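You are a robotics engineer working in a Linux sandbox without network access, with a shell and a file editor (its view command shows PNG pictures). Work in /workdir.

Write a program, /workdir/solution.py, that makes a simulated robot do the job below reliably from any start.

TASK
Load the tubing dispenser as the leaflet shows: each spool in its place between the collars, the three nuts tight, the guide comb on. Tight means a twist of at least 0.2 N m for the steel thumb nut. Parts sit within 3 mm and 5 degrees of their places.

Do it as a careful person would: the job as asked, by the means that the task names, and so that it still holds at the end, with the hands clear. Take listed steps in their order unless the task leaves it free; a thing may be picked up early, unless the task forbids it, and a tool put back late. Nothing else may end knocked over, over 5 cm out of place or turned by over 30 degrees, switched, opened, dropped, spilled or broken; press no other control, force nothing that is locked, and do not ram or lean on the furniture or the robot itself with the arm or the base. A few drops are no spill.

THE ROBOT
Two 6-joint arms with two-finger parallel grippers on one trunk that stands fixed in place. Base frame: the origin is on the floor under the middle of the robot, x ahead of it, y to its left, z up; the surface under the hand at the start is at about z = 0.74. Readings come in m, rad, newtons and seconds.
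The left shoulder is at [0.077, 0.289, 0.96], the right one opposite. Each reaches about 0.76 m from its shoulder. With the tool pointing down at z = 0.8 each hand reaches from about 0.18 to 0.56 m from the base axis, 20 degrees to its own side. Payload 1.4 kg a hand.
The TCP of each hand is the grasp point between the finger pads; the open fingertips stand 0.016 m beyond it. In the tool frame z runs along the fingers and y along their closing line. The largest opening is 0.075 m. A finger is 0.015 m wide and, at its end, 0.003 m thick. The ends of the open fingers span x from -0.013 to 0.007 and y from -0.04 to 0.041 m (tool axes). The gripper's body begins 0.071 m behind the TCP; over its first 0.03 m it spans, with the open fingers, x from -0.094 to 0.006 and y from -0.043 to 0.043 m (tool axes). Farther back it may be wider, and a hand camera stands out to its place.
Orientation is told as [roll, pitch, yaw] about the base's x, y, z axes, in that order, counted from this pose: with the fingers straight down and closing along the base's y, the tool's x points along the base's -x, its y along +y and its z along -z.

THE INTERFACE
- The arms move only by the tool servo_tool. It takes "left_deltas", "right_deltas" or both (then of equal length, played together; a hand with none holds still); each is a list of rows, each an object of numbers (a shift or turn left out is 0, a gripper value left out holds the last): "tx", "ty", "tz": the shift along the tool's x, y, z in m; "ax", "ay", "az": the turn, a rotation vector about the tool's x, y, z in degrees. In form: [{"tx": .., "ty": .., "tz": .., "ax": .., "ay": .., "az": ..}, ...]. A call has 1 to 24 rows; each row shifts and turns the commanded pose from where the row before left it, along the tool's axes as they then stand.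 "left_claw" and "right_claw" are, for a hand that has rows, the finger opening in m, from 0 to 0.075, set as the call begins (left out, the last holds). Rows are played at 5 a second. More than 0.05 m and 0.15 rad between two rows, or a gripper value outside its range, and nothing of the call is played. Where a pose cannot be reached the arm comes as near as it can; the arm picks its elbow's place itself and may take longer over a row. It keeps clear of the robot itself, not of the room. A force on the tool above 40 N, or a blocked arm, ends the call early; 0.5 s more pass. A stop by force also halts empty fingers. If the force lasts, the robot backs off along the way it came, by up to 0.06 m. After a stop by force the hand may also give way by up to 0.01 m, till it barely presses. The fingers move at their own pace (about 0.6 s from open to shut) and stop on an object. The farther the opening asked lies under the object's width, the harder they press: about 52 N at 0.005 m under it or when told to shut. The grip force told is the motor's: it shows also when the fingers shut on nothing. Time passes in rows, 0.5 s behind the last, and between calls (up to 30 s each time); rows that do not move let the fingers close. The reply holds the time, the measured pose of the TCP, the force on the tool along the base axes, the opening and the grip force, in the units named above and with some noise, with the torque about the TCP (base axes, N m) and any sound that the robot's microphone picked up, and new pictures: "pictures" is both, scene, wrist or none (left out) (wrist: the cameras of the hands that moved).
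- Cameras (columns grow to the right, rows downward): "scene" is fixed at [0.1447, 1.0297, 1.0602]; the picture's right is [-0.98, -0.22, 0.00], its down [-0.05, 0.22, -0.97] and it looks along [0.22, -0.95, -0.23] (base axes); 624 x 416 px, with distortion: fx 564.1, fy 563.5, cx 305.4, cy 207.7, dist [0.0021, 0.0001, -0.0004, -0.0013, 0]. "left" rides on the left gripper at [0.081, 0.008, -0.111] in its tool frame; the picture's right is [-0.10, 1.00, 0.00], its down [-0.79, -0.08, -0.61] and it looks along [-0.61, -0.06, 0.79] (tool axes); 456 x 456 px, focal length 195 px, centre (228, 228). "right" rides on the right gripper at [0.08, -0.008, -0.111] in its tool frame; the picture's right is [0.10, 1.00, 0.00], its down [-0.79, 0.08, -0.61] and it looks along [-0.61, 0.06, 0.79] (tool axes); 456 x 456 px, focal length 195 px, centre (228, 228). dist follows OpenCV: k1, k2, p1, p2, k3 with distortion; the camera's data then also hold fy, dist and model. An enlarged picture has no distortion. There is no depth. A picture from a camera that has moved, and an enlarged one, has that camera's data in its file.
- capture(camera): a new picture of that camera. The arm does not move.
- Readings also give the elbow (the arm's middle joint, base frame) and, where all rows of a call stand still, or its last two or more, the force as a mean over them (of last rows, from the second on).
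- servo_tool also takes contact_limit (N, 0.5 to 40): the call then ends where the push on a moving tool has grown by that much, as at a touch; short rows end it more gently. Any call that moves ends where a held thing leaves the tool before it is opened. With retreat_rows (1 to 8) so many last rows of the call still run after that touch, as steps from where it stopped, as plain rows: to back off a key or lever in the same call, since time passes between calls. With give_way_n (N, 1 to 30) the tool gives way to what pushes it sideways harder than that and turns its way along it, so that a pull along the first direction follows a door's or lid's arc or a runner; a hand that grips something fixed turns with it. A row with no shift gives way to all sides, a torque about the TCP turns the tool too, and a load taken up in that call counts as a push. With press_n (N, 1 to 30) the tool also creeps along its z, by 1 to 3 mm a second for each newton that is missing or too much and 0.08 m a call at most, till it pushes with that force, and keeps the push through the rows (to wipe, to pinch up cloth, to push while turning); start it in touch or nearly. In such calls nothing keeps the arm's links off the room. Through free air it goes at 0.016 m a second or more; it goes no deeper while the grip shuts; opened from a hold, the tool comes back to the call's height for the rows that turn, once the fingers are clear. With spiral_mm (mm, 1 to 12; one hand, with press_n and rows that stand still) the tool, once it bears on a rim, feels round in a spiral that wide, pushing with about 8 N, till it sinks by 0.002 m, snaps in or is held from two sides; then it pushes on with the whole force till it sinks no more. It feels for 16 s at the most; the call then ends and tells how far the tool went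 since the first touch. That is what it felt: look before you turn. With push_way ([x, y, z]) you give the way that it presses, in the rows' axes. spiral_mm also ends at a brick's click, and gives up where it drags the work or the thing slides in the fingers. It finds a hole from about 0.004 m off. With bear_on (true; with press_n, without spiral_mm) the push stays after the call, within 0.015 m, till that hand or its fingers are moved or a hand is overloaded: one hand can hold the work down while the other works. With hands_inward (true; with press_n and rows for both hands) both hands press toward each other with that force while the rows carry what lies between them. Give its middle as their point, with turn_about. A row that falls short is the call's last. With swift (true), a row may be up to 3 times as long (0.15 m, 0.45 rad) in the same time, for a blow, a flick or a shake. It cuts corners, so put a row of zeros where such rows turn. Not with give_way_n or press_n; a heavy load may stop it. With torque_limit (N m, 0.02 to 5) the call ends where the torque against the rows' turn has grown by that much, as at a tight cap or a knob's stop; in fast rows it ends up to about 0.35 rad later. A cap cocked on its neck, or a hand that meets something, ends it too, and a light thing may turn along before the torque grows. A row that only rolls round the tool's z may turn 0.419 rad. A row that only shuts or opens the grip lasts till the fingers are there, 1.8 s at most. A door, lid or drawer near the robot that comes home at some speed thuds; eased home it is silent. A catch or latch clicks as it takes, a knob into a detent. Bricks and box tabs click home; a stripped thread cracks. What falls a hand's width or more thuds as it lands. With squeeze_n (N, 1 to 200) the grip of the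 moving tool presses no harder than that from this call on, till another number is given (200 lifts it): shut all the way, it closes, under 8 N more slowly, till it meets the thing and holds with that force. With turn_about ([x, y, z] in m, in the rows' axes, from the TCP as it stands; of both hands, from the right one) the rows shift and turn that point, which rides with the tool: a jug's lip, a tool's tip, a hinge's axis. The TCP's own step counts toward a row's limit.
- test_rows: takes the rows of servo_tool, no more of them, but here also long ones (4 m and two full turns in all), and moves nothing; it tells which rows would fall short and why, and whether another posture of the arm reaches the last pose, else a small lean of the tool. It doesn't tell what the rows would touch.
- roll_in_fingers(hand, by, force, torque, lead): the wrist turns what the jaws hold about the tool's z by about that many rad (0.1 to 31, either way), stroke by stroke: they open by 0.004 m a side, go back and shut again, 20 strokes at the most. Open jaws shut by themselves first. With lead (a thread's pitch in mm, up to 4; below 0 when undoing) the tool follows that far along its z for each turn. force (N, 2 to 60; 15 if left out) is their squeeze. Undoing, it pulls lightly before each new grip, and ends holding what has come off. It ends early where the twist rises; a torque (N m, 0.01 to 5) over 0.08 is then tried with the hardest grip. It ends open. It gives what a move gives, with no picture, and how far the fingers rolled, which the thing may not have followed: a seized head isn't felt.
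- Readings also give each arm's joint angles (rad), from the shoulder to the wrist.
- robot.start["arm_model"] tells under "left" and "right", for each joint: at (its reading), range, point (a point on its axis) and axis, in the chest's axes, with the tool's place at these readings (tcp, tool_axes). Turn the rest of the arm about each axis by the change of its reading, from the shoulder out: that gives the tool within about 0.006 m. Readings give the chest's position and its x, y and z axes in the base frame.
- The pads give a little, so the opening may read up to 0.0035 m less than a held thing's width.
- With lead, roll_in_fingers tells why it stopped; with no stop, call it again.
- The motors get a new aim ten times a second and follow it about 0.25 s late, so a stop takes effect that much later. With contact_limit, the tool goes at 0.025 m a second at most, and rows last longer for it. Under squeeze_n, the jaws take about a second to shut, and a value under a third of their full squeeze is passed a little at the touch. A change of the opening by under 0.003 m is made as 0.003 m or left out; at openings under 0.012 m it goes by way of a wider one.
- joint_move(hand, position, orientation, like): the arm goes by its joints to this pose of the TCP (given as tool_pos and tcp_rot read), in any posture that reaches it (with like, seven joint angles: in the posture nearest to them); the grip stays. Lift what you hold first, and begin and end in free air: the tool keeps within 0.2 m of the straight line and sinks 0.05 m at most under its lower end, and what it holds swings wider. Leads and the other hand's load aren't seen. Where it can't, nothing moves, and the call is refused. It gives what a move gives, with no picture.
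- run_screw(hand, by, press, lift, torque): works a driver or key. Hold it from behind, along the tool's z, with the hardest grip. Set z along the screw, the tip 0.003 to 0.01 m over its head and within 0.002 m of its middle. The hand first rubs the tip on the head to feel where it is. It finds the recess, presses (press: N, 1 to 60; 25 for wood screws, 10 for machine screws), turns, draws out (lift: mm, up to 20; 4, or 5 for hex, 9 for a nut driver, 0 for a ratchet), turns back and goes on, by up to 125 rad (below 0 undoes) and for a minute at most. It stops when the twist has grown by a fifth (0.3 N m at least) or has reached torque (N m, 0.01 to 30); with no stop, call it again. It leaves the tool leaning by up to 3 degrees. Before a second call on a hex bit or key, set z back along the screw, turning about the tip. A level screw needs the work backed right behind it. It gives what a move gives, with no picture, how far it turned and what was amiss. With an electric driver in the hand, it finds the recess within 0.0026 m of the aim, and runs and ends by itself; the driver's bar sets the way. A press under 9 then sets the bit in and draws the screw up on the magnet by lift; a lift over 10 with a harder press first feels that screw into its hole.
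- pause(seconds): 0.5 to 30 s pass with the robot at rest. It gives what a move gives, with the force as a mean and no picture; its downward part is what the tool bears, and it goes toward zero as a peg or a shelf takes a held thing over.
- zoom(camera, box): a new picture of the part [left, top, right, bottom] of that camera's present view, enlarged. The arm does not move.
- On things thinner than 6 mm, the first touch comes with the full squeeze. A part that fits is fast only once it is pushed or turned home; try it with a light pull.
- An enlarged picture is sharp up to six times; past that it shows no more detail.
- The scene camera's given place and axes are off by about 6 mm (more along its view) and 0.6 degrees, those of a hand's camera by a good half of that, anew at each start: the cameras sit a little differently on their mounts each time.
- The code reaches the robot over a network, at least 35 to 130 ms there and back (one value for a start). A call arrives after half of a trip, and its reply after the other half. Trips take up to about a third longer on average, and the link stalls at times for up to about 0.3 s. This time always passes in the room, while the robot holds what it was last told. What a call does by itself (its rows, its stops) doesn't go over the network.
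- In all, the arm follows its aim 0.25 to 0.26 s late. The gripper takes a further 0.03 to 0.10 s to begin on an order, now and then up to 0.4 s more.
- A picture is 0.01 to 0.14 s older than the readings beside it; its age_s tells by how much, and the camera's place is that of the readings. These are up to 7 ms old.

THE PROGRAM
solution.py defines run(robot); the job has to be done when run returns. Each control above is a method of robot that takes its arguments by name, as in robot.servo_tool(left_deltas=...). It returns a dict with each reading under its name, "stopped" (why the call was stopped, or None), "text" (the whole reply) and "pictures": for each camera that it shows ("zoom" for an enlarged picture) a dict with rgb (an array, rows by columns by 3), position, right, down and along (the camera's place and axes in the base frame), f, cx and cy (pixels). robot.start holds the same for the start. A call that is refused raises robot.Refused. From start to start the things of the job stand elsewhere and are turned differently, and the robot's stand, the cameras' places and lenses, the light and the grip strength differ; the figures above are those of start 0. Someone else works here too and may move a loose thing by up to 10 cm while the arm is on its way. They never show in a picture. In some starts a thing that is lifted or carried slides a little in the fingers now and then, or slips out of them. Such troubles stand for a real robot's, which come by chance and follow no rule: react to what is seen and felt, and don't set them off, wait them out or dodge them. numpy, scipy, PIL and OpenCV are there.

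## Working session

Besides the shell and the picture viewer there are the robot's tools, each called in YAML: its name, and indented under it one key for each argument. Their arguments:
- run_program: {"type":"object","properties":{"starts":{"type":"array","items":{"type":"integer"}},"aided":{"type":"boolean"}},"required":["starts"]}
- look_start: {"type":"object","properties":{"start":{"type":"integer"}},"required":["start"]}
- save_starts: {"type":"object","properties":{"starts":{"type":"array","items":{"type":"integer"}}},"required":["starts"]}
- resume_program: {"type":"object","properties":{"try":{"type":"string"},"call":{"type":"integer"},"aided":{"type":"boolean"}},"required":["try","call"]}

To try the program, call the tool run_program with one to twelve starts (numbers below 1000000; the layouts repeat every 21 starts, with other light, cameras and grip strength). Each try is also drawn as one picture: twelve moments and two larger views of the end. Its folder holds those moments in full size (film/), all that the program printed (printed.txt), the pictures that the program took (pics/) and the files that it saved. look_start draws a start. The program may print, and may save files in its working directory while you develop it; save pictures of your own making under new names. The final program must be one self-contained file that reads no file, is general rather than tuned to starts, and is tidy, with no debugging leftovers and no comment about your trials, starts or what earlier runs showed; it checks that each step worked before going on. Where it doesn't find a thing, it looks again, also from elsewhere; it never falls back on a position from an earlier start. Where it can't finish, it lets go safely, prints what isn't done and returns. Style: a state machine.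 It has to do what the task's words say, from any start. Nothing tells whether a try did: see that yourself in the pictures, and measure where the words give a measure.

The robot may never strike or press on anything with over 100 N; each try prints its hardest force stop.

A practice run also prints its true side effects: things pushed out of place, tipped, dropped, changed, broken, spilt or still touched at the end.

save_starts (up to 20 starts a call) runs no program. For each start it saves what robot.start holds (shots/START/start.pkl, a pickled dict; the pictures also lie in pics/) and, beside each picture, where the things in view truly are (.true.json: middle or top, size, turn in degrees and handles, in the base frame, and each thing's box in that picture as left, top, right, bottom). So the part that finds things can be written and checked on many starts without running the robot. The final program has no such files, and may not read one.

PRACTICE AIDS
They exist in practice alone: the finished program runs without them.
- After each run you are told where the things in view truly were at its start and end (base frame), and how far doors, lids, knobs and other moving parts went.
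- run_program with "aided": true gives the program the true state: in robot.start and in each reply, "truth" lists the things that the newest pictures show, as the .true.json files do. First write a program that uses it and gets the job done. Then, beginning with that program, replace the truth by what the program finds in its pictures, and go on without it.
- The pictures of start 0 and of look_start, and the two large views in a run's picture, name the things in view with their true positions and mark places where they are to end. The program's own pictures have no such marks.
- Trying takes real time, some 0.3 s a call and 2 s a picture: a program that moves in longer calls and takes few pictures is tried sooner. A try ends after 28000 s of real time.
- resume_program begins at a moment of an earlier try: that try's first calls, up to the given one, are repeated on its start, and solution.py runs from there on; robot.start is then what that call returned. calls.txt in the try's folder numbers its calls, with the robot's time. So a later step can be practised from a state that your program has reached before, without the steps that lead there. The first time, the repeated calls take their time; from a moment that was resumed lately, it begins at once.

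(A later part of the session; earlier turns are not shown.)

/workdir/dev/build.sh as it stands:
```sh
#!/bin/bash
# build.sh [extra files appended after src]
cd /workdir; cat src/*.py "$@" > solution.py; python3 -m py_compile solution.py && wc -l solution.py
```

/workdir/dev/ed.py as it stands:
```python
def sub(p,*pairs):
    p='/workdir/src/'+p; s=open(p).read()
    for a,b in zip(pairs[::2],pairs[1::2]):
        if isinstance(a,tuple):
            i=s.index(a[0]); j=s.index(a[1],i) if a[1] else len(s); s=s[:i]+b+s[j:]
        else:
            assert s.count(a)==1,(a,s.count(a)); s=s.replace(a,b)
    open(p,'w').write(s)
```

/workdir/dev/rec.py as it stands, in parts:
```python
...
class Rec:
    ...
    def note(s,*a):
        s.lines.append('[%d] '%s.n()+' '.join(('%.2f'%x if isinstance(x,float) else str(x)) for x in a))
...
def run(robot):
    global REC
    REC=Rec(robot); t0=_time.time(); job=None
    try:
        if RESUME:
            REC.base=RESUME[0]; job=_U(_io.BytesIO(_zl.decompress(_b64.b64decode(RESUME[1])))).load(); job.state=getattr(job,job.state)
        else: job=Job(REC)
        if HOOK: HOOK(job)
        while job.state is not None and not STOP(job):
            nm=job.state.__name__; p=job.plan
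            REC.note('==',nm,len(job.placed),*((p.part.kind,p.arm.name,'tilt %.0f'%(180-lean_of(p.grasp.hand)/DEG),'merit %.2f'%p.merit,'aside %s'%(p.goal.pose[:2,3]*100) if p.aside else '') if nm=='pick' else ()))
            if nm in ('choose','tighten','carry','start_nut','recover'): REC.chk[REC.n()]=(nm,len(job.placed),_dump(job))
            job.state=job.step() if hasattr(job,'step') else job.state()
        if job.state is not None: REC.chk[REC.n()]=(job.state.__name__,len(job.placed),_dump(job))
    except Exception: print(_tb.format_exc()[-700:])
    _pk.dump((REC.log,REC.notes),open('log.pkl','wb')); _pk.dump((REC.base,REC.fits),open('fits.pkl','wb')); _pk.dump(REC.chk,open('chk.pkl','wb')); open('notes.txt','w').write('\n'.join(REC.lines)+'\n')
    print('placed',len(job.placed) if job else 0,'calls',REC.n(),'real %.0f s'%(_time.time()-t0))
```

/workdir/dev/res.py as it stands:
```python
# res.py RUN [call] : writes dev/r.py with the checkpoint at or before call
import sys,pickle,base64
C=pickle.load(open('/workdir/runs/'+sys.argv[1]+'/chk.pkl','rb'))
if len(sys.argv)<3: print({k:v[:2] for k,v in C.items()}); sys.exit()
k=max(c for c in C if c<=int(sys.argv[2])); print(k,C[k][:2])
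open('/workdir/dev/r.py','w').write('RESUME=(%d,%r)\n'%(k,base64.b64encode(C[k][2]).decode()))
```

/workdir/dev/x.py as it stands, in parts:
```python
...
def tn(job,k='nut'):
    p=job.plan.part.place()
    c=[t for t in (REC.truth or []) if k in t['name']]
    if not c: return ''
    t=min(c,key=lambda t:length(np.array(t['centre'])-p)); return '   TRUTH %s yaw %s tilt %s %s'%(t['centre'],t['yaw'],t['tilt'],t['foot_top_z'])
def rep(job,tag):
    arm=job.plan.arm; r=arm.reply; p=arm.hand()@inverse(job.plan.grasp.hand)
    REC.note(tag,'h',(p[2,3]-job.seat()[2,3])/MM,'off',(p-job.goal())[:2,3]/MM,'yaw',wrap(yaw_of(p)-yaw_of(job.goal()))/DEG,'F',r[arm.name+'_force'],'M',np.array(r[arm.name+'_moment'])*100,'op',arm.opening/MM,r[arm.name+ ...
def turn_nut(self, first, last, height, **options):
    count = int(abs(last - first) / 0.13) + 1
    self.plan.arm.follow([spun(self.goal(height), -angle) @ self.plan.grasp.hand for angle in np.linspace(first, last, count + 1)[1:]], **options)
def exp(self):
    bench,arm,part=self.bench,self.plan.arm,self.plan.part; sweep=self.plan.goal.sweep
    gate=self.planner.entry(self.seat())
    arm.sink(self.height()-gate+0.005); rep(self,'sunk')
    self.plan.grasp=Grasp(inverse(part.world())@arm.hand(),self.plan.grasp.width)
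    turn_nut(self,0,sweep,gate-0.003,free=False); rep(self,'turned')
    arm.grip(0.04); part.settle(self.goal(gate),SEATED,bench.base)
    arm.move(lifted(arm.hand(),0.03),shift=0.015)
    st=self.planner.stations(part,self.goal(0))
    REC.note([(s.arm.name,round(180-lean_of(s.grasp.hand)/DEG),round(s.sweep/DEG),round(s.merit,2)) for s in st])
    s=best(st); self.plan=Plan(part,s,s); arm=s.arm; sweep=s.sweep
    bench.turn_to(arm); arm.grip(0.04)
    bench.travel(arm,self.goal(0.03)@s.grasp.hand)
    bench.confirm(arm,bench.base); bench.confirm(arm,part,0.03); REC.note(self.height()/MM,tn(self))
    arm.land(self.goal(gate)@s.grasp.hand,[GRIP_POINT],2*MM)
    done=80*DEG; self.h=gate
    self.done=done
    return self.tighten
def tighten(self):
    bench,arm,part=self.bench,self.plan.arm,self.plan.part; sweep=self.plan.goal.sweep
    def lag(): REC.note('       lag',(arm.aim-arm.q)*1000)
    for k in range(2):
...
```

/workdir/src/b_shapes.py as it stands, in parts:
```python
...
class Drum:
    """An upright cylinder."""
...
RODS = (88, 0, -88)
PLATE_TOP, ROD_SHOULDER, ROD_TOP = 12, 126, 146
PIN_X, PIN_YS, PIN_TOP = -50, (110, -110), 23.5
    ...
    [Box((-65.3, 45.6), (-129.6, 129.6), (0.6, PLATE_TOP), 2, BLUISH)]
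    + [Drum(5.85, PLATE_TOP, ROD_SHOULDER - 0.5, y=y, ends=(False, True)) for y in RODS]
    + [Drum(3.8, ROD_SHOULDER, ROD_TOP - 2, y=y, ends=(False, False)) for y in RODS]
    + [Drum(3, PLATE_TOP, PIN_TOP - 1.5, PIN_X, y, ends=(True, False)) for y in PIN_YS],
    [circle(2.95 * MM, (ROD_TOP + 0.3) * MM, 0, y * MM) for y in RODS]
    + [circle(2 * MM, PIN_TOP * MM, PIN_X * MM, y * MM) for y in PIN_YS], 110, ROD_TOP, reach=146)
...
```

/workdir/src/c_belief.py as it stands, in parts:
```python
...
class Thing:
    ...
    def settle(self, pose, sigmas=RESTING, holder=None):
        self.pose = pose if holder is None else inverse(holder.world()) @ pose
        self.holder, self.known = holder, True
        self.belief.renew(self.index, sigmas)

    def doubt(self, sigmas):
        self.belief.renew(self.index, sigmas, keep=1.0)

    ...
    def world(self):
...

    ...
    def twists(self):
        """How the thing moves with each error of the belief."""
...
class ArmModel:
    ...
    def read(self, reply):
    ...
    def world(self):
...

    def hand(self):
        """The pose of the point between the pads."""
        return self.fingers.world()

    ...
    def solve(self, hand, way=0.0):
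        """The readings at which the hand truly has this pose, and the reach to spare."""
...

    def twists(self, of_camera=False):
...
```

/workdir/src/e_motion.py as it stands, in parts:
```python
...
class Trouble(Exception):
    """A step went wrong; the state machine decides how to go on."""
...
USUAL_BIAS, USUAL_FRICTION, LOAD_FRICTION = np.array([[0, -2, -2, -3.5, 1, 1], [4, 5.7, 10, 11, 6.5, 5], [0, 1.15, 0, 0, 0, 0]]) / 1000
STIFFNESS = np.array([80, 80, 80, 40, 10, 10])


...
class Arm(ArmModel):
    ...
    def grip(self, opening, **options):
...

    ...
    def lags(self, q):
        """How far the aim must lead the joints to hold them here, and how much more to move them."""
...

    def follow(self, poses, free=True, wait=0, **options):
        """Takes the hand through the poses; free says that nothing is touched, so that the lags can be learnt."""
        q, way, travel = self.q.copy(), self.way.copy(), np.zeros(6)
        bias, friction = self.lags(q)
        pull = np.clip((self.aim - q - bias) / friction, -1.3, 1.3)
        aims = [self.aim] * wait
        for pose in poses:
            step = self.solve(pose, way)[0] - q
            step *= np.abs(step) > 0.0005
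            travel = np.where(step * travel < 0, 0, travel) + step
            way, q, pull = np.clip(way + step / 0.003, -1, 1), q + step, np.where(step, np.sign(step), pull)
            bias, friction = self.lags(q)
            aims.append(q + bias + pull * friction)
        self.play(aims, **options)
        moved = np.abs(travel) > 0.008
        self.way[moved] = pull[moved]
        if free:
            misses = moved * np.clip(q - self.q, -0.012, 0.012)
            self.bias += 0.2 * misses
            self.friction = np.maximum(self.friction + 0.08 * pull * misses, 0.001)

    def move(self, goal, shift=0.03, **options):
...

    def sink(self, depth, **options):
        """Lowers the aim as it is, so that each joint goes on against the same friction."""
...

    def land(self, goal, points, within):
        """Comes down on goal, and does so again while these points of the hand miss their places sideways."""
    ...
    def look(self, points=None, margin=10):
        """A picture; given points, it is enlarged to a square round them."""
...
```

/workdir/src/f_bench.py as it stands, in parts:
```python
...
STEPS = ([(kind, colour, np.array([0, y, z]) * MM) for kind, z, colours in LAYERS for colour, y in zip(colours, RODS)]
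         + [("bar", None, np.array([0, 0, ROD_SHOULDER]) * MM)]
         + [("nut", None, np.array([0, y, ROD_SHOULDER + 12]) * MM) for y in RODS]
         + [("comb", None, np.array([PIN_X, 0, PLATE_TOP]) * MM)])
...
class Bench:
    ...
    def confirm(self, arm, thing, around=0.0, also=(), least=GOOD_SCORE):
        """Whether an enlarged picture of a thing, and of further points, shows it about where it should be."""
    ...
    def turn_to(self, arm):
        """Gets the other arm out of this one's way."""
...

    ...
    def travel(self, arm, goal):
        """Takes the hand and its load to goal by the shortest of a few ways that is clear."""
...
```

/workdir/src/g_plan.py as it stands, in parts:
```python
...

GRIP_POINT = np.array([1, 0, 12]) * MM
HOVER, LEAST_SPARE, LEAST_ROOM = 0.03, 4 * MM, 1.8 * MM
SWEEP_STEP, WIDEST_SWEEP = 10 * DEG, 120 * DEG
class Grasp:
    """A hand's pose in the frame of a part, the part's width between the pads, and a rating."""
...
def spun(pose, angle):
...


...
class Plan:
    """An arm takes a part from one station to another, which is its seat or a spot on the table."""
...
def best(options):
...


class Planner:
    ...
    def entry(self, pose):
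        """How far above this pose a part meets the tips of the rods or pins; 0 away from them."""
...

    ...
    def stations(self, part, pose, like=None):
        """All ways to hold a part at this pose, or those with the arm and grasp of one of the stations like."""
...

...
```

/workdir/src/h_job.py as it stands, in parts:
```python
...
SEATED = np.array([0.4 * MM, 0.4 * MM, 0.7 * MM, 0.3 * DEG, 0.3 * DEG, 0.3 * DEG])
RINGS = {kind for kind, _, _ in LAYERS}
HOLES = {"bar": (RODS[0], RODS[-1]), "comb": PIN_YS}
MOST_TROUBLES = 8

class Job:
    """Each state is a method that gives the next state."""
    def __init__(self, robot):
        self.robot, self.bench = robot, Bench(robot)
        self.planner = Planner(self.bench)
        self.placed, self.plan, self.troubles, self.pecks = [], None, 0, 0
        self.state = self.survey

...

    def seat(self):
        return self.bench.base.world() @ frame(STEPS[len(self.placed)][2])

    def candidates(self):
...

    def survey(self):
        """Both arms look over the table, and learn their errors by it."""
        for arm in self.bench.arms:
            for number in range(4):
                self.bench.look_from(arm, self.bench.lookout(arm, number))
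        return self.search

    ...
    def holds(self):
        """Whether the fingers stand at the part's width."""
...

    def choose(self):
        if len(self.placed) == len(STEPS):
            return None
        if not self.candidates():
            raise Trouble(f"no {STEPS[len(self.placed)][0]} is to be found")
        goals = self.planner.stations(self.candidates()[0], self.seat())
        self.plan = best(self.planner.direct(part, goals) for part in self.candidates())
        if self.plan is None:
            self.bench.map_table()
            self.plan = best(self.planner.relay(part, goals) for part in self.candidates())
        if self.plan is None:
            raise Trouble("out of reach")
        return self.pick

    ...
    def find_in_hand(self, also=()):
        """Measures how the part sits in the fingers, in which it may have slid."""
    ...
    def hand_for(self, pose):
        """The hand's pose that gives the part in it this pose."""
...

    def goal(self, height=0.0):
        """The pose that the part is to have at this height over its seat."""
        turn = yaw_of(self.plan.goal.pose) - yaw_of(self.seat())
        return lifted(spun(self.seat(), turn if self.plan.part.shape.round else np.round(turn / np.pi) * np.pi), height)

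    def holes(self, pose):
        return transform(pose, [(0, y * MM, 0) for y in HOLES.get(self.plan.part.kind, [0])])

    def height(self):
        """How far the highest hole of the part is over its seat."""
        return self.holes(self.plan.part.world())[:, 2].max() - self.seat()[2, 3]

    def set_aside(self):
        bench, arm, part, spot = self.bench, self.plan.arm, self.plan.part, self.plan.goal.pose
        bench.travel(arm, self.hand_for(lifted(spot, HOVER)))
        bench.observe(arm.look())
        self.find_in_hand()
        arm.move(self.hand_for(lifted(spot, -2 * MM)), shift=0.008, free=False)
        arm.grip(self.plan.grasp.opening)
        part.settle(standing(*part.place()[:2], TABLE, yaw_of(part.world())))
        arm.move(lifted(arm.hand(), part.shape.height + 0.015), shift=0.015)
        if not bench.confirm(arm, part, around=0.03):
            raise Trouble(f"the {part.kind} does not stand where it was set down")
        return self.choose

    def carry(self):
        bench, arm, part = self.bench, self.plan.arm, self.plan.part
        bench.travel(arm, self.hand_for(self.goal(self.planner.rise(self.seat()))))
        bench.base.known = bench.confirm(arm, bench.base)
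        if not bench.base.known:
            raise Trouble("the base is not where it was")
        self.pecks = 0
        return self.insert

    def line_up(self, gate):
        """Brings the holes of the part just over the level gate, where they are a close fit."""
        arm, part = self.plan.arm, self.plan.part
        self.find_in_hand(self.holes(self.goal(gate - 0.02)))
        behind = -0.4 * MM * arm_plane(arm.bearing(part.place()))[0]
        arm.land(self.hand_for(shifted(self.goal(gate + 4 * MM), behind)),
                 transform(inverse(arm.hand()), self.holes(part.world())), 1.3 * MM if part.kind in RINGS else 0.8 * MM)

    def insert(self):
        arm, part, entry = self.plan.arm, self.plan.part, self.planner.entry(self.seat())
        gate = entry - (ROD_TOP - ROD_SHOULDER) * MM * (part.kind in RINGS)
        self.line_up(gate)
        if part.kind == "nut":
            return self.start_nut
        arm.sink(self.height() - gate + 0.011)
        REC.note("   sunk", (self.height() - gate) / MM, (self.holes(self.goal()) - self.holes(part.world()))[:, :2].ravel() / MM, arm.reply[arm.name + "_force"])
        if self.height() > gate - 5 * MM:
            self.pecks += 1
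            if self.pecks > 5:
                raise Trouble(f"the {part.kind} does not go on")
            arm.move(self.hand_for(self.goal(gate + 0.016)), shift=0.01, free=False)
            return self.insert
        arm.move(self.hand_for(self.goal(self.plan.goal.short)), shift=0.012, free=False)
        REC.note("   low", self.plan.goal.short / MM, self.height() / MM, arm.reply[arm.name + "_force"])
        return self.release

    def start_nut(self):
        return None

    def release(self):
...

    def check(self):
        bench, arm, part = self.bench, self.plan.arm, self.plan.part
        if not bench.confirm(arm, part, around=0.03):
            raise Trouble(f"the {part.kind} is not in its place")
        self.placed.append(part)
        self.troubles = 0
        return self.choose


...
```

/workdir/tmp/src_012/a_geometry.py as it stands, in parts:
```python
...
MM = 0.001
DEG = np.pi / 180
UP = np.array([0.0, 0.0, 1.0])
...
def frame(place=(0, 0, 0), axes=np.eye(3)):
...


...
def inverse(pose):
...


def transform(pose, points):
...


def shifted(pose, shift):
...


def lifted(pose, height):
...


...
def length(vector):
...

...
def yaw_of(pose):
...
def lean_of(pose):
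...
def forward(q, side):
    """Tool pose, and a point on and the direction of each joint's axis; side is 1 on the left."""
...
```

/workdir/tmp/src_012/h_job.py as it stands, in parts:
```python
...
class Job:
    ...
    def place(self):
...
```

resume_program:
  try: "022_start13"
  call: 418
  aided: true

```text
start 13: the program ran to its end; ended at 791 s after 36 calls; force stops 0; side effects: none; picture: runs/024_start13/film.png
truly, at the start (base frame, m): brass foot collar middle [0.398, -0.138, 0.75], turned -103.0 degrees; brass foot collar middle [0.384, -0.198, 0.75], turned -103.0 degrees; brass foot collar middle [0.371, -0.259, 0.75], turned -103.0 degrees; black tubing spool middle [0.463, 0.379, 0.762], turned -25.0 degrees; red tubing spool middle [0.368, 0.299, 0.762], turned 175.0 degrees; blue tubing spool middle [0.551, 0.372, 0.762], turned 15.0 degrees; black spacer middle [0.459, -0.151, 0.753], turned -103.0 degrees; black spacer middle [0.445, -0.212, 0.753], turned -103.0 degrees; black spacer middle [0.431, -0.272, 0.753], turned -103.0 degrees; yellow tubing spool middle [0.543, 0.284, 0.762], turned -105.0 degrees; green tubing spool middle [0.376, 0.387, 0.762], turned -65.0 degrees; orange tubing spool middle [0.456, 0.292, 0.762], turned -145.0 degrees; white brake collar middle [0.519, -0.165, 0.75], turned -103.0 degrees; white brake collar middle [0.505, -0.226, 0.75], turned -103.0 degrees; white brake collar middle [0.492, -0.286, 0.75], turned -103.0 degrees; top bar middle [0.372, 0.067, 0.746], turned -88.0 degrees
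truly, at the end (base frame, m): black tubing spool middle [0.49, 0.158, 0.782], turned -55.0 degrees; red tubing spool middle [0.49, 0.07, 0.782], turned 146.0 degrees; blue tubing spool middle [0.49, -0.018, 0.782], turned -29.0 degrees; black spacer middle [0.49, 0.158, 0.809], turned -73.0 degrees; black spacer middle [0.49, -0.018, 0.809], turned -78.0 degrees; black spacer middle [0.49, 0.07, 0.809], turned -68.0 degrees; yellow tubing spool middle [0.49, 0.158, 0.836], turned -122.0 degrees; green tubing spool middle [0.49, 0.069, 0.836], turned -108.0 degrees; orange tubing spool middle [0.49, -0.018, 0.836], turned 180.0 degrees; white brake collar middle [0.49, 0.158, 0.86], turned -65.0 degrees; white brake collar middle [0.49, -0.018, 0.86], turned -80.0 degrees; white brake collar middle [0.49, 0.07, 0.86], turned -69.0 degrees; top bar middle [0.49, 0.07, 0.873], turned -90.0 degrees; tube guide comb middle [0.294, 0.07, 0.755], turned -103.0 degrees; steel thumb nut middle [0.49, 0.158, 0.887], turned -29.0 degrees; steel thumb nut middle [0.566, -0.239, 0.751], turned -103.0 degrees
placed 16 calls 454 real 43 s
```

```bash
cd /workdir; grep -v "== " runs/024_start13/notes.txt | cut -c1-200 | paste -sd' ' | sed 's/ \[[0-9]*\]        lag/ lag/g; s/ \(\[4[0-9][0-9]\] \)/\n\1/g'
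```

```text
[419] free h 3.85 off [-2.4 -4.3] yaw -9.84 F [5.3, -0.9, -0.1] M [0. 3. 4.] op 37.10 0.00 lag [-16.5 -21.2  25.5 -36.8 -14.7 -25.4]
[420] shut h 3.86 off [-3.1 -2. ] yaw -9.93 F [3.1, -0.8, 0.4] M [-3.  7. -1.] op 24.10 53.30 lag [-12.1 -20.9  25.8 -42.7 -12.5 -19.5]
[421] turned 12 h 3.72 off [-3.2 -1.3] yaw -10.98 F [2.7, -2.5, 1.2] M [ 1.  1. 11.] op 24.10 53.00 lag [-17.  -16.7  21.4 -42.1 -18.4 -39.2]
[422] turned 14 h 3.47 off [-3.1 -1.3] yaw -12.44 F [1.9, -1.5, 3.4] M [ 1. -6. 20.] op 24.10 53.00 lag [-17.6 -13.9  28.8 -51.  -21.9 -49.2]
[423]    TRUTH [0.49, 0.158, 0.887] yaw -15.0 tilt 0 [0.879, 0.894]    TRUTH [0.49, 0.07, 0.873] yaw -90.0 tilt 0 [0.867, 0.879]
[424] turned 16 h 3.78 off [-3.1 -1.1] yaw -14.24 F [1.8, -2.1, 2.1] M [-2.  0. 25.] op 24.10 53.00 lag [-17.6 -21.4  30.1 -52.9 -23.8 -52.2]
[425] turned 18 h 3.52 off [-3.1 -1.2] yaw -16.03 F [1.0, -1.1, -0.8] M [-5. -3. 29.] op 24.10 53.40 lag [-17.2 -19.5  26.1 -49.3 -23.3 -55.9]
[426] turned 20 h 3.90 off [-3.1 -1.2] yaw -17.90 F [4.1, -3.5, 0.2] M [ 5. 13. 45.] op 24.10 53.00 lag [-15.3 -20.2  29.4 -52.9 -19.3 -57.4]
[427]    TRUTH [0.49, 0.158, 0.887] yaw -19.0 tilt 0 [0.879, 0.894]    TRUTH [0.49, 0.07, 0.873] yaw -90.0 tilt 0 [0.867, 0.879]
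[428] turned 24 h 3.86 off [-2.7 -1. ] yaw -21.47 F [3.5, -3.0, 1.1] M [14.  3. 54.] op 24.10 53.30 lag [-14.1 -21.2  31.2 -53.6 -19.9 -64.1]
[429] turned 30 h 3.71 off [-2.6 -1. ] yaw -26.90 F [2.2, -1.0, -0.4] M [-14. -13.  50.] op 24.10 52.70 lag [-14.  -21.7  31.9 -54.1 -22.5 -73.6]
[430]    TRUTH [0.49, 0.158, 0.887] yaw -26.0 tilt 0 [0.879, 0.894]    TRUTH [0.49, 0.07, 0.873] yaw -90.0 tilt 0 [0.867, 0.879]
[431] turned 40 h 3.98 off [-1.8 -1.1] yaw -37.08 F [3.2, -2.3, 1.5] M [-3.  2. 43.] op 24.70 53.40 lag [-15.1 -14.3  18.9 -36.4 -27.  -69.2]
[432] turned 60 h 4.13 off [-0.3 -0.8] yaw -57.29 F [2.9, -2.2, 1.0] M [ 4. -3. 38.] op 24.10 53.00 lag [-14.4 -17.7  24.6 -33.2 -28.9 -63. ]
[433]    TRUTH [0.49, 0.158, 0.887] yaw -28.0 tilt 0 [0.879, 0.894]    TRUTH [0.49, 0.07, 0.873] yaw -90.0 tilt 0 [0.867, 0.879]
[434] rest h 4.02 off [-0.4 -0.8] yaw -57.53 F [2.9, -1.3, 0.1] M [-1.  6. 30.] op 24.10 52.60 lag [-14.2 -17.9  24.4 -33.3 -27.  -59. ]
[435]    back h 0.46 off [-0.3  0.4] yaw -0.18 F [-4.3, 1.8, -1.4] M [ 0.  0. -7.] op 37.10 0.10
[436]    TRUTH [0.49, 0.158, 0.887] yaw -28.0 tilt 0 [0.879, 0.894]    TRUTH [0.49, 0.07, 0.873] yaw -90.0 tilt 0 [0.867, 0.879]
[437] free h 2.20 off [ 0.5 -2.5] yaw -9.89 F [2.0, -1.7, 0.9] M [-1.  2.  1.] op 37.10 0.10 lag [-15.4 -28.6  33.5 -35.7 -15.3 -21.4]
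[438] shut h 2.16 off [-1.5 -1.1] yaw -10.04 F [2.5, -1.8, 0.4] M [ 8. -3.  6.] op 24.80 53.20 lag [-12.1 -28.   33.4 -45.3 -16.  -17.4]
[439] turned 12 h 2.07 off [-1.7 -0.8] yaw -10.52 F [3.1, -1.2, 0.0] M [17. 11. 22.] op 24.80 53.40 lag [-17.1 -28.6  35.1 -49.  -25.7 -47.7]
[440] turned 14 h 2.05 off [-1.6 -0.8] yaw -11.86 F [1.5, -1.3, -0.3] M [ -4. -11.  26.] op 24.80 52.90 lag [-15.2 -29.6  37.5 -53.7 -23.7 -58.8]
[441]    TRUTH [0.49, 0.158, 0.887] yaw -28.0 tilt 0 [0.879, 0.894]    TRUTH [0.49, 0.07, 0.873] yaw -90.0 tilt 0 [0.867, 0.879]
[442] turned 16 h 2.05 off [-1.5 -0.9] yaw -14.03 F [1.2, -0.2, 0.2] M [ -8. -10.  21.] op 24.70 53.10 lag [-15.  -24.7  28.9 -44.4 -22.7 -55.5]
[443] turned 18 h 1.69 off [-1.2 -0.2] yaw -16.22 F [-0.4, -0.4, 0.1] M [ 0. -4. 33.] op 24.70 52.90 lag [-14.2 -24.2  26.4 -40.8 -23.9 -50.4]
[444] turned 20 h 2.18 off [-1.1 -0.9] yaw -18.65 F [6.2, -3.0, 1.4] M [ 7. 21. 20.] op 24.70 53.10 lag [-16.6 -27.3  33.6 -45.6 -24.9 -44. ]
[445]    TRUTH [0.49, 0.158, 0.887] yaw -29.0 tilt 0 [0.879, 0.894]    TRUTH [0.49, 0.07, 0.873] yaw -90.0 tilt 0 [0.867, 0.879]
[446] turned 24 h 2.04 off [-1.6 -0.7] yaw -22.97 F [3.7, -1.7, -0.2] M [ 5. -3. 12.] op 24.30 53.20 lag [-13.7 -26.5  32.7 -45.8 -18.5 -37.6]
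[447] turned 30 h 1.96 off [-1.2 -0.6] yaw -27.67 F [2.9, -1.7, 0.7] M [ 0.  4. 31.] op 24.10 53.30 lag [-14.7 -18.2  17.3 -31.5 -26.6 -59.9]
[448]    TRUTH [0.49, 0.158, 0.887] yaw -29.0 tilt 0 [0.879, 0.894]    TRUTH [0.49, 0.07, 0.873] yaw -90.0 tilt 0 [0.867, 0.879]
[449] turned 40 h 2.27 off [-0.4 -1.1] yaw -37.03 F [2.6, -2.0, 1.1] M [-10.  -1.  51.] op 24.70 53.40 lag [-15.1 -18.4  18.3 -28.4 -30.6 -70.6]
[450] turned 60 h 2.00 off [-0.7  0.1] yaw -57.84 F [-0.2, -0.3, -0.4] M [12.  0. 47.] op 24.10 53.00 lag [-12.2 -19.3  19.7 -28.3 -25.5 -53.5]
[451]    TRUTH [0.49, 0.158, 0.887] yaw -29.0 tilt 0 [0.879, 0.894]    TRUTH [0.49, 0.07, 0.873] yaw -90.0 tilt 0 [0.867, 0.879]
[452] rest h 2.19 off [-0.8 -0.2] yaw -58.00 F [1.8, -1.3, 0.2] M [-1.  7. 28.] op 24.10 53.30 lag [-12.4 -18.9  19.7 -28.4 -23.5 -51.5]
[453]    back h 0.54 off [ 0.9 -0.7] yaw -0.33 F [0.0, 1.0, -0.4] M [-3.  2. -2.] op 37.10 0.10
[454]    TRUTH [0.49, 0.158, 0.887] yaw -29.0 tilt 0 [0.879, 0.894]    TRUTH [0.49, 0.07, 0.873] yaw -90.0 tilt 0 [0.867, 0.879]
```

```bash
cd /workdir; python3 dev/res.py 019_start13 362; python3 - <<'E'
s=open('/workdir/dev/x.py').read()
i=s.index('def exp(self)')
s=s[:i]+'''def exp(self):
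    bench,arm,part=self.bench,self.plan.arm,self.plan.part; sweep=self.plan.goal.sweep
    gate=self.planner.entry(self.seat()); g0=self.plan.grasp
    for d in [(0,0),(1.5,0),(0,1.5),(-2,0),(0,-2),(2.5,0),(0,2.5),(-3,0),(0,-3),(4,0),(0,4)]:
        d=np.array([*d,0])*MM
        self.plan.grasp=g0
        arm.move(self.hand_for(self.goal(gate+0.016)),shift=0.01)
        self.find_in_hand(self.holes(self.goal(gate-0.02)))
        self.plan.grasp=Grasp(inverse(part.world())@arm.hand(),g0.width)
        arm.land(self.hand_for(shifted(self.goal(gate+0.004),d)),transform(inverse(arm.hand()),self.holes(part.world())),1.0*MM)
        rep(self,'TRIAL %s'%(d/MM))
        arm.sink(self.height()-gate+0.005); rep(self,'sunk')
        arm.look(); REC.note(tn(self))
        n=11; arm.follow([shifted(spun(self.goal(gate-0.003),-a),d)@self.plan.grasp.hand for a in np.linspace(0,70*DEG,n)[1:]],free=False); rep(self,'turned')
        arm.move(lifted(arm.hand(),0.008),shift=0.005,free=False); rep(self,'pulled')
        arm.look(); REC.note(tn(self))
        turn_nut(self,70*DEG,-12*DEG,gate+0.004,free=False); rep(self,'undone')
    return None
def HOOK(job):
    Job.start_nut=exp; job.state=job.start_nut
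'''
open('/workdir/dev/x.py','w').write(s)
E
dev/build.sh dev/rec.py dev/x.py dev/r.py
```

```text
362 ('start_nut', 16)
1603 solution.py
```

resume_program:
  try: "019_start13"
  call: 362
  aided: true

```text
start 13: the program ran to its end; ended at 736 s after 155 calls; force stops 0; side effects: td nut0 is still touched; picture: runs/025_start13/film.png
truly, at the start (base frame, m): brass foot collar middle [0.398, -0.138, 0.75], turned -103.0 degrees; brass foot collar middle [0.384, -0.198, 0.75], turned -103.0 degrees; brass foot collar middle [0.371, -0.259, 0.75], turned -103.0 degrees; black tubing spool middle [0.463, 0.379, 0.762], turned -25.0 degrees; red tubing spool middle [0.368, 0.299, 0.762], turned 175.0 degrees; blue tubing spool middle [0.551, 0.372, 0.762], turned 15.0 degrees; black spacer middle [0.459, -0.151, 0.753], turned -103.0 degrees; black spacer middle [0.445, -0.212, 0.753], turned -103.0 degrees; black spacer middle [0.431, -0.272, 0.753], turned -103.0 degrees; yellow tubing spool middle [0.543, 0.284, 0.762], turned -105.0 degrees; green tubing spool middle [0.376, 0.387, 0.762], turned -65.0 degrees; orange tubing spool middle [0.456, 0.292, 0.762], turned -145.0 degrees; white brake collar middle [0.519, -0.165, 0.75], turned -103.0 degrees; white brake collar middle [0.505, -0.226, 0.75], turned -103.0 degrees; white brake collar middle [0.492, -0.286, 0.75], turned -103.0 degrees; top bar middle [0.372, 0.067, 0.746], turned -88.0 degrees
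truly, at the end (base frame, m): black tubing spool middle [0.48, 0.158, 0.783], turned -52.0 degrees; red tubing spool middle [0.484, 0.07, 0.783], turned 149.0 degrees; blue tubing spool middle [0.489, -0.017, 0.783], turned -26.0 degrees; black spacer middle [0.48, 0.158, 0.81], turned -70.0 degrees; black spacer middle [0.484, 0.07, 0.81], turned -65.0 degrees; yellow tubing spool middle [0.479, 0.158, 0.837], turned -119.0 degrees; green tubing spool middle [0.484, 0.07, 0.837], turned -105.0 degrees; white brake collar middle [0.479, 0.158, 0.861], turned -62.0 degrees; white brake collar middle [0.483, 0.07, 0.861], turned -66.0 degrees; top bar middle [0.482, 0.07, 0.874], turned -87.0 degrees; tube guide comb middle [0.294, 0.07, 0.755], turned -103.0 degrees; steel thumb nut middle [0.478, 0.158, 0.895], turned -66.0 degrees; dispenser base middle [0.474, 0.07, 0.814], turned -87.0 degrees; grey parts tray middle [0.46, 0.335, 0.745], turned -95.0 degrees; leaflet middle [0.78, 0.336, 0.873], turned -80.0 degrees; green parts tray middle [0.475, -0.219, 0.745], turned -103.0 degrees
placed 16 calls 517 real 320 s
```

```bash
cd /workdir; grep -v "== \|land" runs/025_start13/notes.txt | sed 's/ M \[.*//' | cut -c1-200
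```

```text
[364]    fit nut 0.92/49 | 
[369] TRIAL [0. 0. 0.] h 10.51 off [-0.3 -0.2] yaw 0.13 F [4.5, 3.2, -0.5]
[370] sunk h 8.02 off [-0.3 -0.1] yaw -0.04 F [4.0, 2.1, 1.1]
[371]    TRUTH [0.49, 0.158, 0.894] yaw -25.0 tilt 0 [0.887, 0.902]
[372] turned h 7.00 off [-0.7 -0.3] yaw -69.52 F [-3.0, -4.5, -0.2]
[373] pulled h 8.75 off [-1.9 -0.3] yaw -69.51 F [0.5, -1.3, -7.5]
[374]    TRUTH [0.489, 0.158, 0.894] yaw -94.0 tilt 0 [0.886, 0.901]
[375] undone h 41.39 off [11.7 10.1] yaw 12.18 F [0.9, 0.8, 5.0]
[377]    fit nut 0.96/49 | base 0.39/24
[380] TRIAL [1.5 0.  0. ] h 13.52 off [ 1.3 -0.6] yaw -0.26 F [4.9, 3.5, 0.2]
[381] sunk h 7.17 off [-0.1 -0.1] yaw -0.22 F [2.9, 2.5, 0.3]
[382]    TRUTH [0.489, 0.158, 0.894] yaw -21.0 tilt 0 [0.887, 0.902]
[383] turned h 6.75 off [-0.5  0.2] yaw -69.59 F [-2.5, -3.8, -1.1]
[384] pulled h 8.83 off [-1.3  0.1] yaw -69.65 F [1.8, 3.1, -5.2]
[385]    TRUTH [0.489, 0.158, 0.894] yaw -90.0 tilt 0 [0.886, 0.901]
[386] undone h 52.11 off [15.3 13.9] yaw 12.76 F [-0.5, -0.5, 8.7]
[388]    fit nut 0.97/48 | base 0.38/24 spool 0.14/46 bar 0.11/41
[391] TRIAL [0.  1.5 0. ] h 10.37 off [-0.7  1.1] yaw 0.09 F [4.8, 2.7, 0.7]
[392] sunk h 8.18 off [-0.8  1. ] yaw 0.09 F [3.7, 1.7, 1.3]
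[393]    TRUTH [0.489, 0.158, 0.894] yaw -19.0 tilt 1 [0.886, 0.902]
[394] turned h 6.68 off [-1.5  0.2] yaw -70.01 F [-4.5, -7.7, -0.9]
[395] pulled h 9.97 off [-1.8  0.8] yaw -70.12 F [3.0, 4.0, -2.6]
[396]    TRUTH [0.488, 0.158, 0.894] yaw -89.0 tilt 0 [0.886, 0.901]
[397] undone h 35.30 off [7.5 8.1] yaw 12.95 F [-1.3, -0.5, 7.3]
[399]    fit nut 0.97/48 | base 0.15/24 spool 0.26/42 white 0.00/1 bar 0.17/41
[402] TRIAL [-2.  0.  0.] h 11.25 off [-2.2 -0.3] yaw -0.15 F [-1.5, -0.7, -1.6]
[403] sunk h 8.29 off [-1.4  0.6] yaw -0.12 F [5.7, 5.4, 1.2]
[404]    TRUTH [0.488, 0.158, 0.894] yaw -19.0 tilt 1 [0.886, 0.902]
[405] turned h 7.19 off [-2.   0.3] yaw -69.38 F [-2.5, -4.2, -1.4]
[406] pulled h 9.00 off [-2.4  0.4] yaw -69.35 F [1.5, 0.1, -7.2]
[407]    TRUTH [0.487, 0.158, 0.894] yaw -87.0 tilt 0 [0.886, 0.901]
[408] undone h 44.66 off [5.  6.7] yaw 12.74 F [0.6, 0.6, 6.8]
[410]    fit nut 0.95/48 | base 0.04/24 spool 0.13/47 white 0.00/1 bar 0.09/42
[411] TRIAL [ 0. -2.  0.] h 12.08 off [-0.4 -2.8] yaw -0.16 F [3.2, 3.1, 0.3]
[412] sunk h 8.49 off [ 2.1 -1. ] yaw -0.22 F [3.2, 3.5, 1.6]
[413]    TRUTH [0.492, 0.156, 0.895] yaw -18.0 tilt 1 [0.887, 0.903]
[414] turned h 7.48 off [-0.9  0. ] yaw -69.50 F [-1.5, -2.7, -0.9]
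[415] pulled h 15.52 off [-1.7  0. ] yaw -69.48 F [-2.8, -3.9, -1.9]
[416]    TRUTH [0.488, 0.157, 0.902] yaw -87.0 tilt 0 [0.894, 0.909]
[417] undone h 40.91 off [11.  10.4] yaw 11.74 F [2.5, 4.0, 5.1]
[419]    fit nut 0.96/47 | base 0.00/22 spool 0.10/55 bar 0.04/30
[434] TRIAL [2.5 0.  0. ] h 4.72 off [-1.5 -4.2] yaw 0.04 F [5.2, 3.7, 0.3]
[435] sunk h 9.57 off [-0.7 -3.3] yaw 0.08 F [6.2, 5.2, -0.4]
[436]    TRUTH [0.487, 0.158, 0.894] yaw -77.0 tilt 0 [0.887, 0.902]
[437] turned h 7.83 off [-6.2 -1.1] yaw -69.20 F [-5.3, -6.7, -0.8]
[438] pulled h 9.46 off [-6.3 -1.3] yaw -69.30 F [2.9, 2.4, -5.2]
[439]    TRUTH [0.487, 0.158, 0.894] yaw -147.0 tilt 0 [0.886, 0.901]
[440] undone h 46.76 off [11.8 10.5] yaw 12.26 F [0.8, 1.7, 4.2]
[442]    fit nut 0.86/50 | spool 0.21/48 bar 0.36/41
[445] TRIAL [0.  2.5 0. ] h 9.84 off [0.2 2.4] yaw -0.01 F [3.9, 3.8, 0.4]
[446] sunk h 9.05 off [3.4 5.1] yaw 0.00 F [3.3, 1.7, 3.2]
[447]    TRUTH [0.493, 0.165, 0.895] yaw -78.0 tilt 0 [0.887, 0.902]
[448] turned h 9.40 off [-1.9  0.2] yaw -70.07 F [-0.8, -1.5, 0.2]
[449] pulled h 23.30 off [-4.4 -2.9] yaw -70.14 F [0.1, 1.1, 0.0]
[450]    TRUTH [0.488, 0.156, 0.909] yaw -148.0 tilt 2 [0.901, 0.917]
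[451] undone h 39.56 off [2.6 3.1] yaw 12.55 F [-0.5, 0.9, 5.4]
[453]    fit nut 0.90/50 | base 0.16/24 spool 0.29/42 bar 0.23/41
[462] TRIAL [-3.  0.  0.] h 12.58 off [-3.2  0.3] yaw -0.07 F [-2.1, -2.2, 0.5]
[463] sunk h 9.22 off [-0.9  2.7] yaw 0.04 F [3.9, 2.8, 2.7]
[464]    TRUTH [0.488, 0.163, 0.895] yaw -77.0 tilt 2 [0.887, 0.903]
[465] turned h 7.65 off [-5.5 -0.1] yaw -69.70 F [-2.6, -3.5, -0.4]
[466] pulled h 9.39 off [-8.  -0.6] yaw -69.52 F [0.5, 0.2, -7.1]
[467]    TRUTH [0.483, 0.158, 0.894] yaw -147.0 tilt 0 [0.886, 0.901]
[468] undone h 41.97 off [2.7 5.6] yaw 12.84 F [-2.8, -3.0, 8.0]
[470]    fit nut 0.88/48 | base 0.39/24 spool 0.10/44 bar 0.21/42
[477] TRIAL [ 0. -3.  0.] h 11.04 off [ 1.1 -2.5] yaw 0.15 F [1.4, 0.2, 1.0]
[478] sunk h 6.12 off [4.4 1.8] yaw 0.41 F [1.6, 1.0, 2.7]
[479]    TRUTH [0.494, 0.161, 0.892] yaw -77.0 tilt 1 [0.885, 0.9]
[480] turned h 8.19 off [ 0.2 -2.3] yaw -69.85 F [-3.4, -3.9, -1.9]
[481] pulled h 14.38 off [-1.  -3.8] yaw -70.02 F [-0.1, -0.5, -1.2]
[482]    TRUTH [0.49, 0.154, 0.9] yaw -148.0 tilt 0 [0.893, 0.908]
[483] undone h 40.97 off [4.5 7.7] yaw 13.22 F [0.2, -1.0, 7.9]
[485]    fit nut 1.00/47 | base 0.07/21 spool 0.10/60 bar 0.02/33
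[500] TRIAL [4. 0. 0.] h 9.34 off [-4.5 -1.1] yaw 0.55 F [3.1, 5.8, 0.2]
[501] sunk h 8.73 off [-5.5 -1.8] yaw 0.40 F [-3.4, 0.5, -2.8]
[502]    TRUTH [0.482, 0.158, 0.894] yaw -77.0 tilt 0 [0.887, 0.902]
[503] turned h 8.14 off [-6.2 -3.2] yaw -69.28 F [-3.4, -2.9, -2.2]
[504] pulled h 10.85 off [-6.6 -3.2] yaw -69.41 F [1.9, 3.0, -7.0]
[505]    TRUTH [0.482, 0.158, 0.894] yaw -147.0 tilt 0 [0.886, 0.901]
[506] undone h 46.35 off [ 8.3 11. ] yaw 11.70 F [1.2, 4.3, 3.9]
[508]    fit nut 0.98/48 | base 0.29/4 spool 0.22/66 bar 0.03/44
[511] TRIAL [0. 4. 0.] h 10.55 off [0.2 3. ] yaw 0.04 F [-1.6, -1.4, 3.5]
[512] sunk h 9.25 off [-1.8  1.3] yaw 0.11 F [0.2, 1.9, 3.1]
[513]    TRUTH [0.48, 0.158, 0.894] yaw -77.0 tilt 0 [0.886, 0.902]
[514] turned h 7.75 off [-7.7 -2.6] yaw -69.98 F [-6.0, -7.2, -2.1]
[515] pulled h 8.99 off [-8.2 -2.6] yaw -70.11 F [-0.8, -2.5, -6.4]
[516]    TRUTH [0.48, 0.158, 0.894] yaw -147.0 tilt 0 [0.886, 0.901]
[517] undone h 50.03 off [ 6.  12.3] yaw 11.51 F [1.8, 5.5, 4.9]
```

```bash
cd /workdir; python3 - <<'E'
import sys; sys.path.insert(0,'dev')
from ed import sub
sub('b_shapes.py',
 'PLATE_TOP, ROD_SHOULDER, ROD_TOP = 12, 126, 146','PLATE_TOP, ROD_SHOULDER, ROD_TOP = 12, 127, 146.5',
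 'ROD_SHOULDER - 0.5, y=y','ROD_SHOULDER - 1.5, y=y',
 'Drum(3.8, ROD_SHOULDER, ROD_TOP - 2, y=y','Drum(3.8, ROD_SHOULDER - 1, ROD_TOP - 2.5, y=y',
 '(ROD_TOP + 0.3) * MM','(ROD_TOP - 0.2) * MM')
sub('e_motion.py',
 '''    def follow(self''','''    def twist(self):
        """The torque, beyond friction, with which the hand turns clockwise round the upright through its pads."""
        pose, points, axes = forward(self.q, self.side)
        bias, friction = self.lags(self.q)
        rates = np.linalg.solve(twists(points - transform(pose, GRIP_POINT), axes), (0, 0, 0, *-UP))
        return rates @ (STIFFNESS * (self.aim - self.q - bias - self.way * friction))

    def follow(self''',
 'STIFFNESS = np.array([80, 80, 80, 40, 10, 10])','STIFFNESS = np.array([80, 80, 80, 40, 10, 10])\nGRIP_POINT = np.array([1, 0, 12]) * MM')
sub('g_plan.py','GRIP_POINT = np.array([1, 0, 12]) * MM\n','')
sub('h_job.py',
 'RINGS = {','NUDGED = np.array([1 * MM, 1 * MM, 0, 0, 0, 0.4 * DEG])\nRINGS = {',
 'MOST_TROUBLES = 8','PITCH, ENOUGH_TWIST, AIMED_TWIST = 1.25 * MM, 0.3, 0.38\nMOST_TROUBLES = 8',
 'self.placed, self.plan, self.troubles, self.pecks = [], None, 0, 0','self.placed, self.tight, self.plan, self.troubles, self.tries = [], [], None, 0, 0',
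 '''    def seat(self):
        return self.bench.base.world() @ frame(STEPS[len(self.placed)][2])
''','''    def seat(self, part=None):
        """The place of a part: that of the next step, unless the part is on already."""
        return self.bench.base.world() @ frame(STEPS[self.placed.index(part) if part in self.placed else len(self.placed)][2])
''',
 '''        if len(self.placed) == len(STEPS):
            return None
''','''        if len(self.placed) == len(STEPS):
            return None
        if len(self.placed) == len(STEPS) - 1 and self.slack_nuts():
            return self.reach_nut
''',
 '''    def survey(self):''','''    def slack_nuts(self):
        return [part for part in self.placed if part.kind == "nut" and part not in self.tight]

    def survey(self):''',
 ('    def goal(self','    def holes('),'''    def goal(self, height=0.0):
        """The pose that the part is to have at this height over its seat."""
        seat = self.seat(self.plan.part)
        turn = yaw_of(self.plan.goal.pose) - yaw_of(seat)
        return lifted(spun(seat, turn if self.plan.part.shape.round else np.round(turn / np.pi) * np.pi), height)

''',
 '.max() - self.seat()[2, 3]','.max() - self.goal()[2, 3]',
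 ('    def carry(self','    def line_up'),'''    def carry(self):
        self.bench.travel(self.plan.arm, self.hand_for(self.goal(self.planner.rise(self.seat()))))
        self.find_base()
        self.tries = 0
        return self.insert

    def find_base(self):
        """Measures where the base stands, which any touch may have shifted."""
        base = self.bench.base
        base.doubt(NUDGED)
        base.known = self.bench.confirm(self.plan.arm, base)
        if not base.known:
            raise Trouble("the base is not where it was")

    def again(self, state, most, complaint):
        """Gives this state for one more try, unless there have been too many."""
        self.tries += 1
        if self.tries > most:
            raise Trouble(complaint)
        return state

''',
 ('            self.pecks += 1','        arm.move(self.hand_for(self.goal(self.plan.goal.short))'),'''            arm.move(self.hand_for(self.goal(gate + 0.016)), shift=0.01, free=False)
            return self.again(self.insert, 5, f"the {part.kind} does not go on")
''',
 ('    def start_nut(self','    def check('),'''    def swing(self, first, last, height, hold, **options):
        """Takes the hand round the rod from one clockwise angle to another; hold is its pose in the nut's frame."""
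        angles = np.linspace(first, last, int(abs(last - first) / 0.13) + 2)[1:]
        self.plan.arm.follow([spun(self.goal(height), -angle) @ hold for angle in angles], **options)

    def start_nut(self):
        """Gives the nut its first turn on the thread, and tries it with a light pull."""
        arm, part, gate = self.plan.arm, self.plan.part, self.planner.entry(self.seat())
        hold, sweep = inverse(part.world()) @ arm.hand(), self.plan.goal.sweep
        arm.sink(self.height() - gate + 5 * MM)
        REC.note("   sunk", (self.height() - gate) / MM, (self.holes(self.goal()) - self.holes(part.world()))[:, :2].ravel() / MM, arm.reply[arm.name + "_force"])
        self.swing(0, sweep, gate - 3 * MM, hold, free=False)
        before = self.height()
        arm.move(lifted(arm.hand(), 9 * MM), shift=0.005, free=False)
        REC.note("   pulled", (before - gate) / MM, (self.height() - before) / MM, arm.reply[arm.name + "_force"])
        if self.height() - before > 5 * MM:
            self.swing(sweep, 0, gate + 0.016, hold)
            return self.again(self.insert, 7, "the nut does not take the thread")
        arm.move(lifted(arm.hand(), before - self.height()), free=False)
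        return self.release

    def release(self):
        arm, part = self.plan.arm, self.plan.part
        rise, left = self.planner.rise(self.seat()) - self.height(), self.planner.entry(self.seat()) * (part.kind == "nut")
        arm.grip(self.plan.grasp.opening)
        part.settle(self.goal(left), SEATED, self.bench.base)
        arm.move(lifted(arm.hand(), rise), shift=0.02)
        return self.check

''',
 '''        return self.choose


def run''','''        return self.choose

    def reach_nut(self):
        """Brings the hand that can turn it best over the next slack nut."""
        nut = self.slack_nuts()[0]
        station = best(self.planner.stations(nut, self.seat(nut)))
        if station is None:
            raise Trouble("no hand can turn the nut")
        self.plan, self.tries = Plan(nut, station, station), 0
        self.bench.turn_to(station.arm)
        station.arm.grip(station.grasp.opening)
        self.bench.travel(station.arm, spun(self.goal(HOVER), -station.sweep / 2) @ station.grasp.hand)
        return self.gauge_nut

    def gauge_nut(self):
        """Measures how high the nut stands, with the hand over it."""
        arm, nut = self.plan.arm, self.plan.part
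        self.find_base()
        nut.doubt(np.array([0, 0, 1.5 * MM, 0, 0, 0]))
        if not self.bench.confirm(arm, nut, around=0.03):
            raise Trouble("the nut is not on its rod")
        REC.note("   gauge", self.height() / MM)
        return self.again(self.run_down, 8, "the nut does not get tight")

    def run_down(self):
        """Spins the nut toward the bar with a grip so light that it slips when the nut gets there."""
        arm, nut, grasp, sweep = self.plan.arm, self.plan.part, self.plan.grasp, self.plan.goal.sweep
        left = max(self.height(), 0) + 0.3 * MM
        strokes = int(np.ceil(min(left / PITCH, 3.3) * 2 * np.pi / sweep))
        self.swing(sweep / 2, 0, HOVER, grasp.hand)
        arm.land(self.goal(self.height()) @ grasp.hand, [GRIP_POINT], 2.2 * MM)
        for stroke in range(strokes):
            if stroke:
                self.swing(sweep, 0, self.height(), grasp.hand, wait=3, opening=grasp.width + 0.012)
            self.swing(0, sweep, self.height(), grasp.hand, free=False, wait=6, opening=0, squeeze_n=20)
            REC.note("   stroke", arm.twist(), transform(inverse(self.goal(self.height())), (arm.hand() @ inverse(grasp.hand))[:3, 3]) / MM)
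            if not self.holds():
                raise Trouble("the fingers did not get the nut")
            nut.pose = lifted(nut.pose, -np.clip(self.height(), 0, PITCH * sweep / (2 * np.pi)))
            left -= PITCH * sweep / (2 * np.pi)
        self.swing(sweep, sweep / 2 - 20 * DEG, self.height(), grasp.hand, wait=3, opening=grasp.opening, squeeze_n=200)
        return self.tighten if left <= 0 else self.leave_nut

    def tighten(self):
        """Turns the nut on in small steps with the full grip, till the wrist feels the twist."""
        arm, nut, grasp = self.plan.arm, self.plan.part, self.plan.grasp
        angles = self.plan.goal.sweep / 2 + np.arange(-12, 13, 3) * DEG
        self.swing(angles[0] - 8 * DEG, angles[0], 0, grasp.hand)
        idle, twist = arm.twist(), 0.0
        arm.grip(0)
        for first, last in zip(angles, angles[1:]):
            if twist < AIMED_TWIST and self.holds():
                self.swing(first, last, 0, grasp.hand, free=False)
                twist = max(twist, arm.twist() - idle)
                REC.note("   twist", idle, arm.twist() - idle, arm.reply[arm.name + "_moment"][2])
        arm.grip(grasp.opening)
        if twist > ENOUGH_TWIST:
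            self.tight.append(nut)
        return self.leave_nut

    def leave_nut(self):
        arm, nut = self.plan.arm, self.plan.part
        arm.move(spun(self.goal(HOVER), -self.plan.goal.sweep / 2) @ self.plan.grasp.hand, shift=0.012)
        return self.choose if nut in self.tight else self.gauge_nut


def run''')
sub('../dev/rec.py',"('choose','tighten','carry','start_nut','recover')","('choose','tighten','carry','start_nut','recover','gauge_nut')")
E
cat > dev/x.py <<'E'
MOST_TROUBLES=0
def tn(job,k='nut'):
    p=job.plan.part.place()
    c=[t for t in (REC.truth or []) if k in t['name']]
    if not c: return ''
    t=min(c,key=lambda t:length(np.array(t['centre'])-p)); return '   TRUTH %s yaw %s tilt %s %s'%(t['centre'],t['yaw'],t['tilt'],t['foot_top_z'])
_t=Job.tighten; _g=Job.gauge_nut
def tighten(self):
    self.plan.arm.look(); REC.note(tn(self),tn(self,'bar')); r=_t(self); self.plan.arm.look(); REC.note(tn(self),tn(self,'bar')); return r
def gauge_nut(self):
    r=_g(self); REC.note(tn(self),tn(self,'bar'),self.plan.arm.name,180-lean_of(self.plan.grasp.hand)/DEG,self.plan.goal.sweep/DEG); return r
Job.tighten=tighten; Job.gauge_nut=gauge_nut
def HOOK(job):
    job.tight=[]; job.tries=0
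E
python3 dev/res.py 019_start13 362; dev/build.sh dev/rec.py dev/x.py dev/r.py
```

```text
362 ('start_nut', 16)
1691 solution.py
```

resume_program:
  try: "019_start13"
  call: 362
  aided: true

```text
start 13: the program ran to its end; ended at 1375 s after 322 calls; force stops 0; side effects: none; picture: runs/026_start13/film.png
truly, at the start (base frame, m): brass foot collar middle [0.398, -0.138, 0.75], turned -103.0 degrees; brass foot collar middle [0.384, -0.198, 0.75], turned -103.0 degrees; brass foot collar middle [0.371, -0.259, 0.75], turned -103.0 degrees; black tubing spool middle [0.463, 0.379, 0.762], turned -25.0 degrees; red tubing spool middle [0.368, 0.299, 0.762], turned 175.0 degrees; blue tubing spool middle [0.551, 0.372, 0.762], turned 15.0 degrees; black spacer middle [0.459, -0.151, 0.753], turned -103.0 degrees; black spacer middle [0.445, -0.212, 0.753], turned -103.0 degrees; black spacer middle [0.431, -0.272, 0.753], turned -103.0 degrees; yellow tubing spool middle [0.543, 0.284, 0.762], turned -105.0 degrees; green tubing spool middle [0.376, 0.387, 0.762], turned -65.0 degrees; orange tubing spool middle [0.456, 0.292, 0.762], turned -145.0 degrees; white brake collar middle [0.519, -0.165, 0.75], turned -103.0 degrees; white brake collar middle [0.505, -0.226, 0.75], turned -103.0 degrees; white brake collar middle [0.492, -0.286, 0.75], turned -103.0 degrees; top bar middle [0.372, 0.067, 0.746], turned -88.0 degrees
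truly, at the end (base frame, m): brass foot collar middle [0.489, 0.158, 0.758], turned -69.0 degrees; brass foot collar middle [0.489, 0.07, 0.758], turned -70.0 degrees; black tubing spool middle [0.489, 0.158, 0.782], turned -55.0 degrees; red tubing spool middle [0.489, 0.07, 0.782], turned 146.0 degrees; blue tubing spool middle [0.49, -0.018, 0.782], turned -29.0 degrees; black spacer middle [0.489, 0.158, 0.809], turned -73.0 degrees; black spacer middle [0.489, -0.018, 0.809], turned -79.0 degrees; black spacer middle [0.489, 0.07, 0.809], turned -68.0 degrees; yellow tubing spool middle [0.489, 0.158, 0.836], turned -122.0 degrees; green tubing spool middle [0.489, 0.07, 0.836], turned -108.0 degrees; orange tubing spool middle [0.489, -0.018, 0.836], turned 179.0 degrees; white brake collar middle [0.49, 0.158, 0.86], turned -65.0 degrees; white brake collar middle [0.489, -0.018, 0.86], turned -81.0 degrees; white brake collar middle [0.489, 0.07, 0.86], turned -69.0 degrees; top bar middle [0.49, 0.07, 0.873], turned -90.0 degrees; tube guide comb middle [0.44, 0.07, 0.767], turned -90.0 degrees
placed 20 calls 684 real 934 s
```

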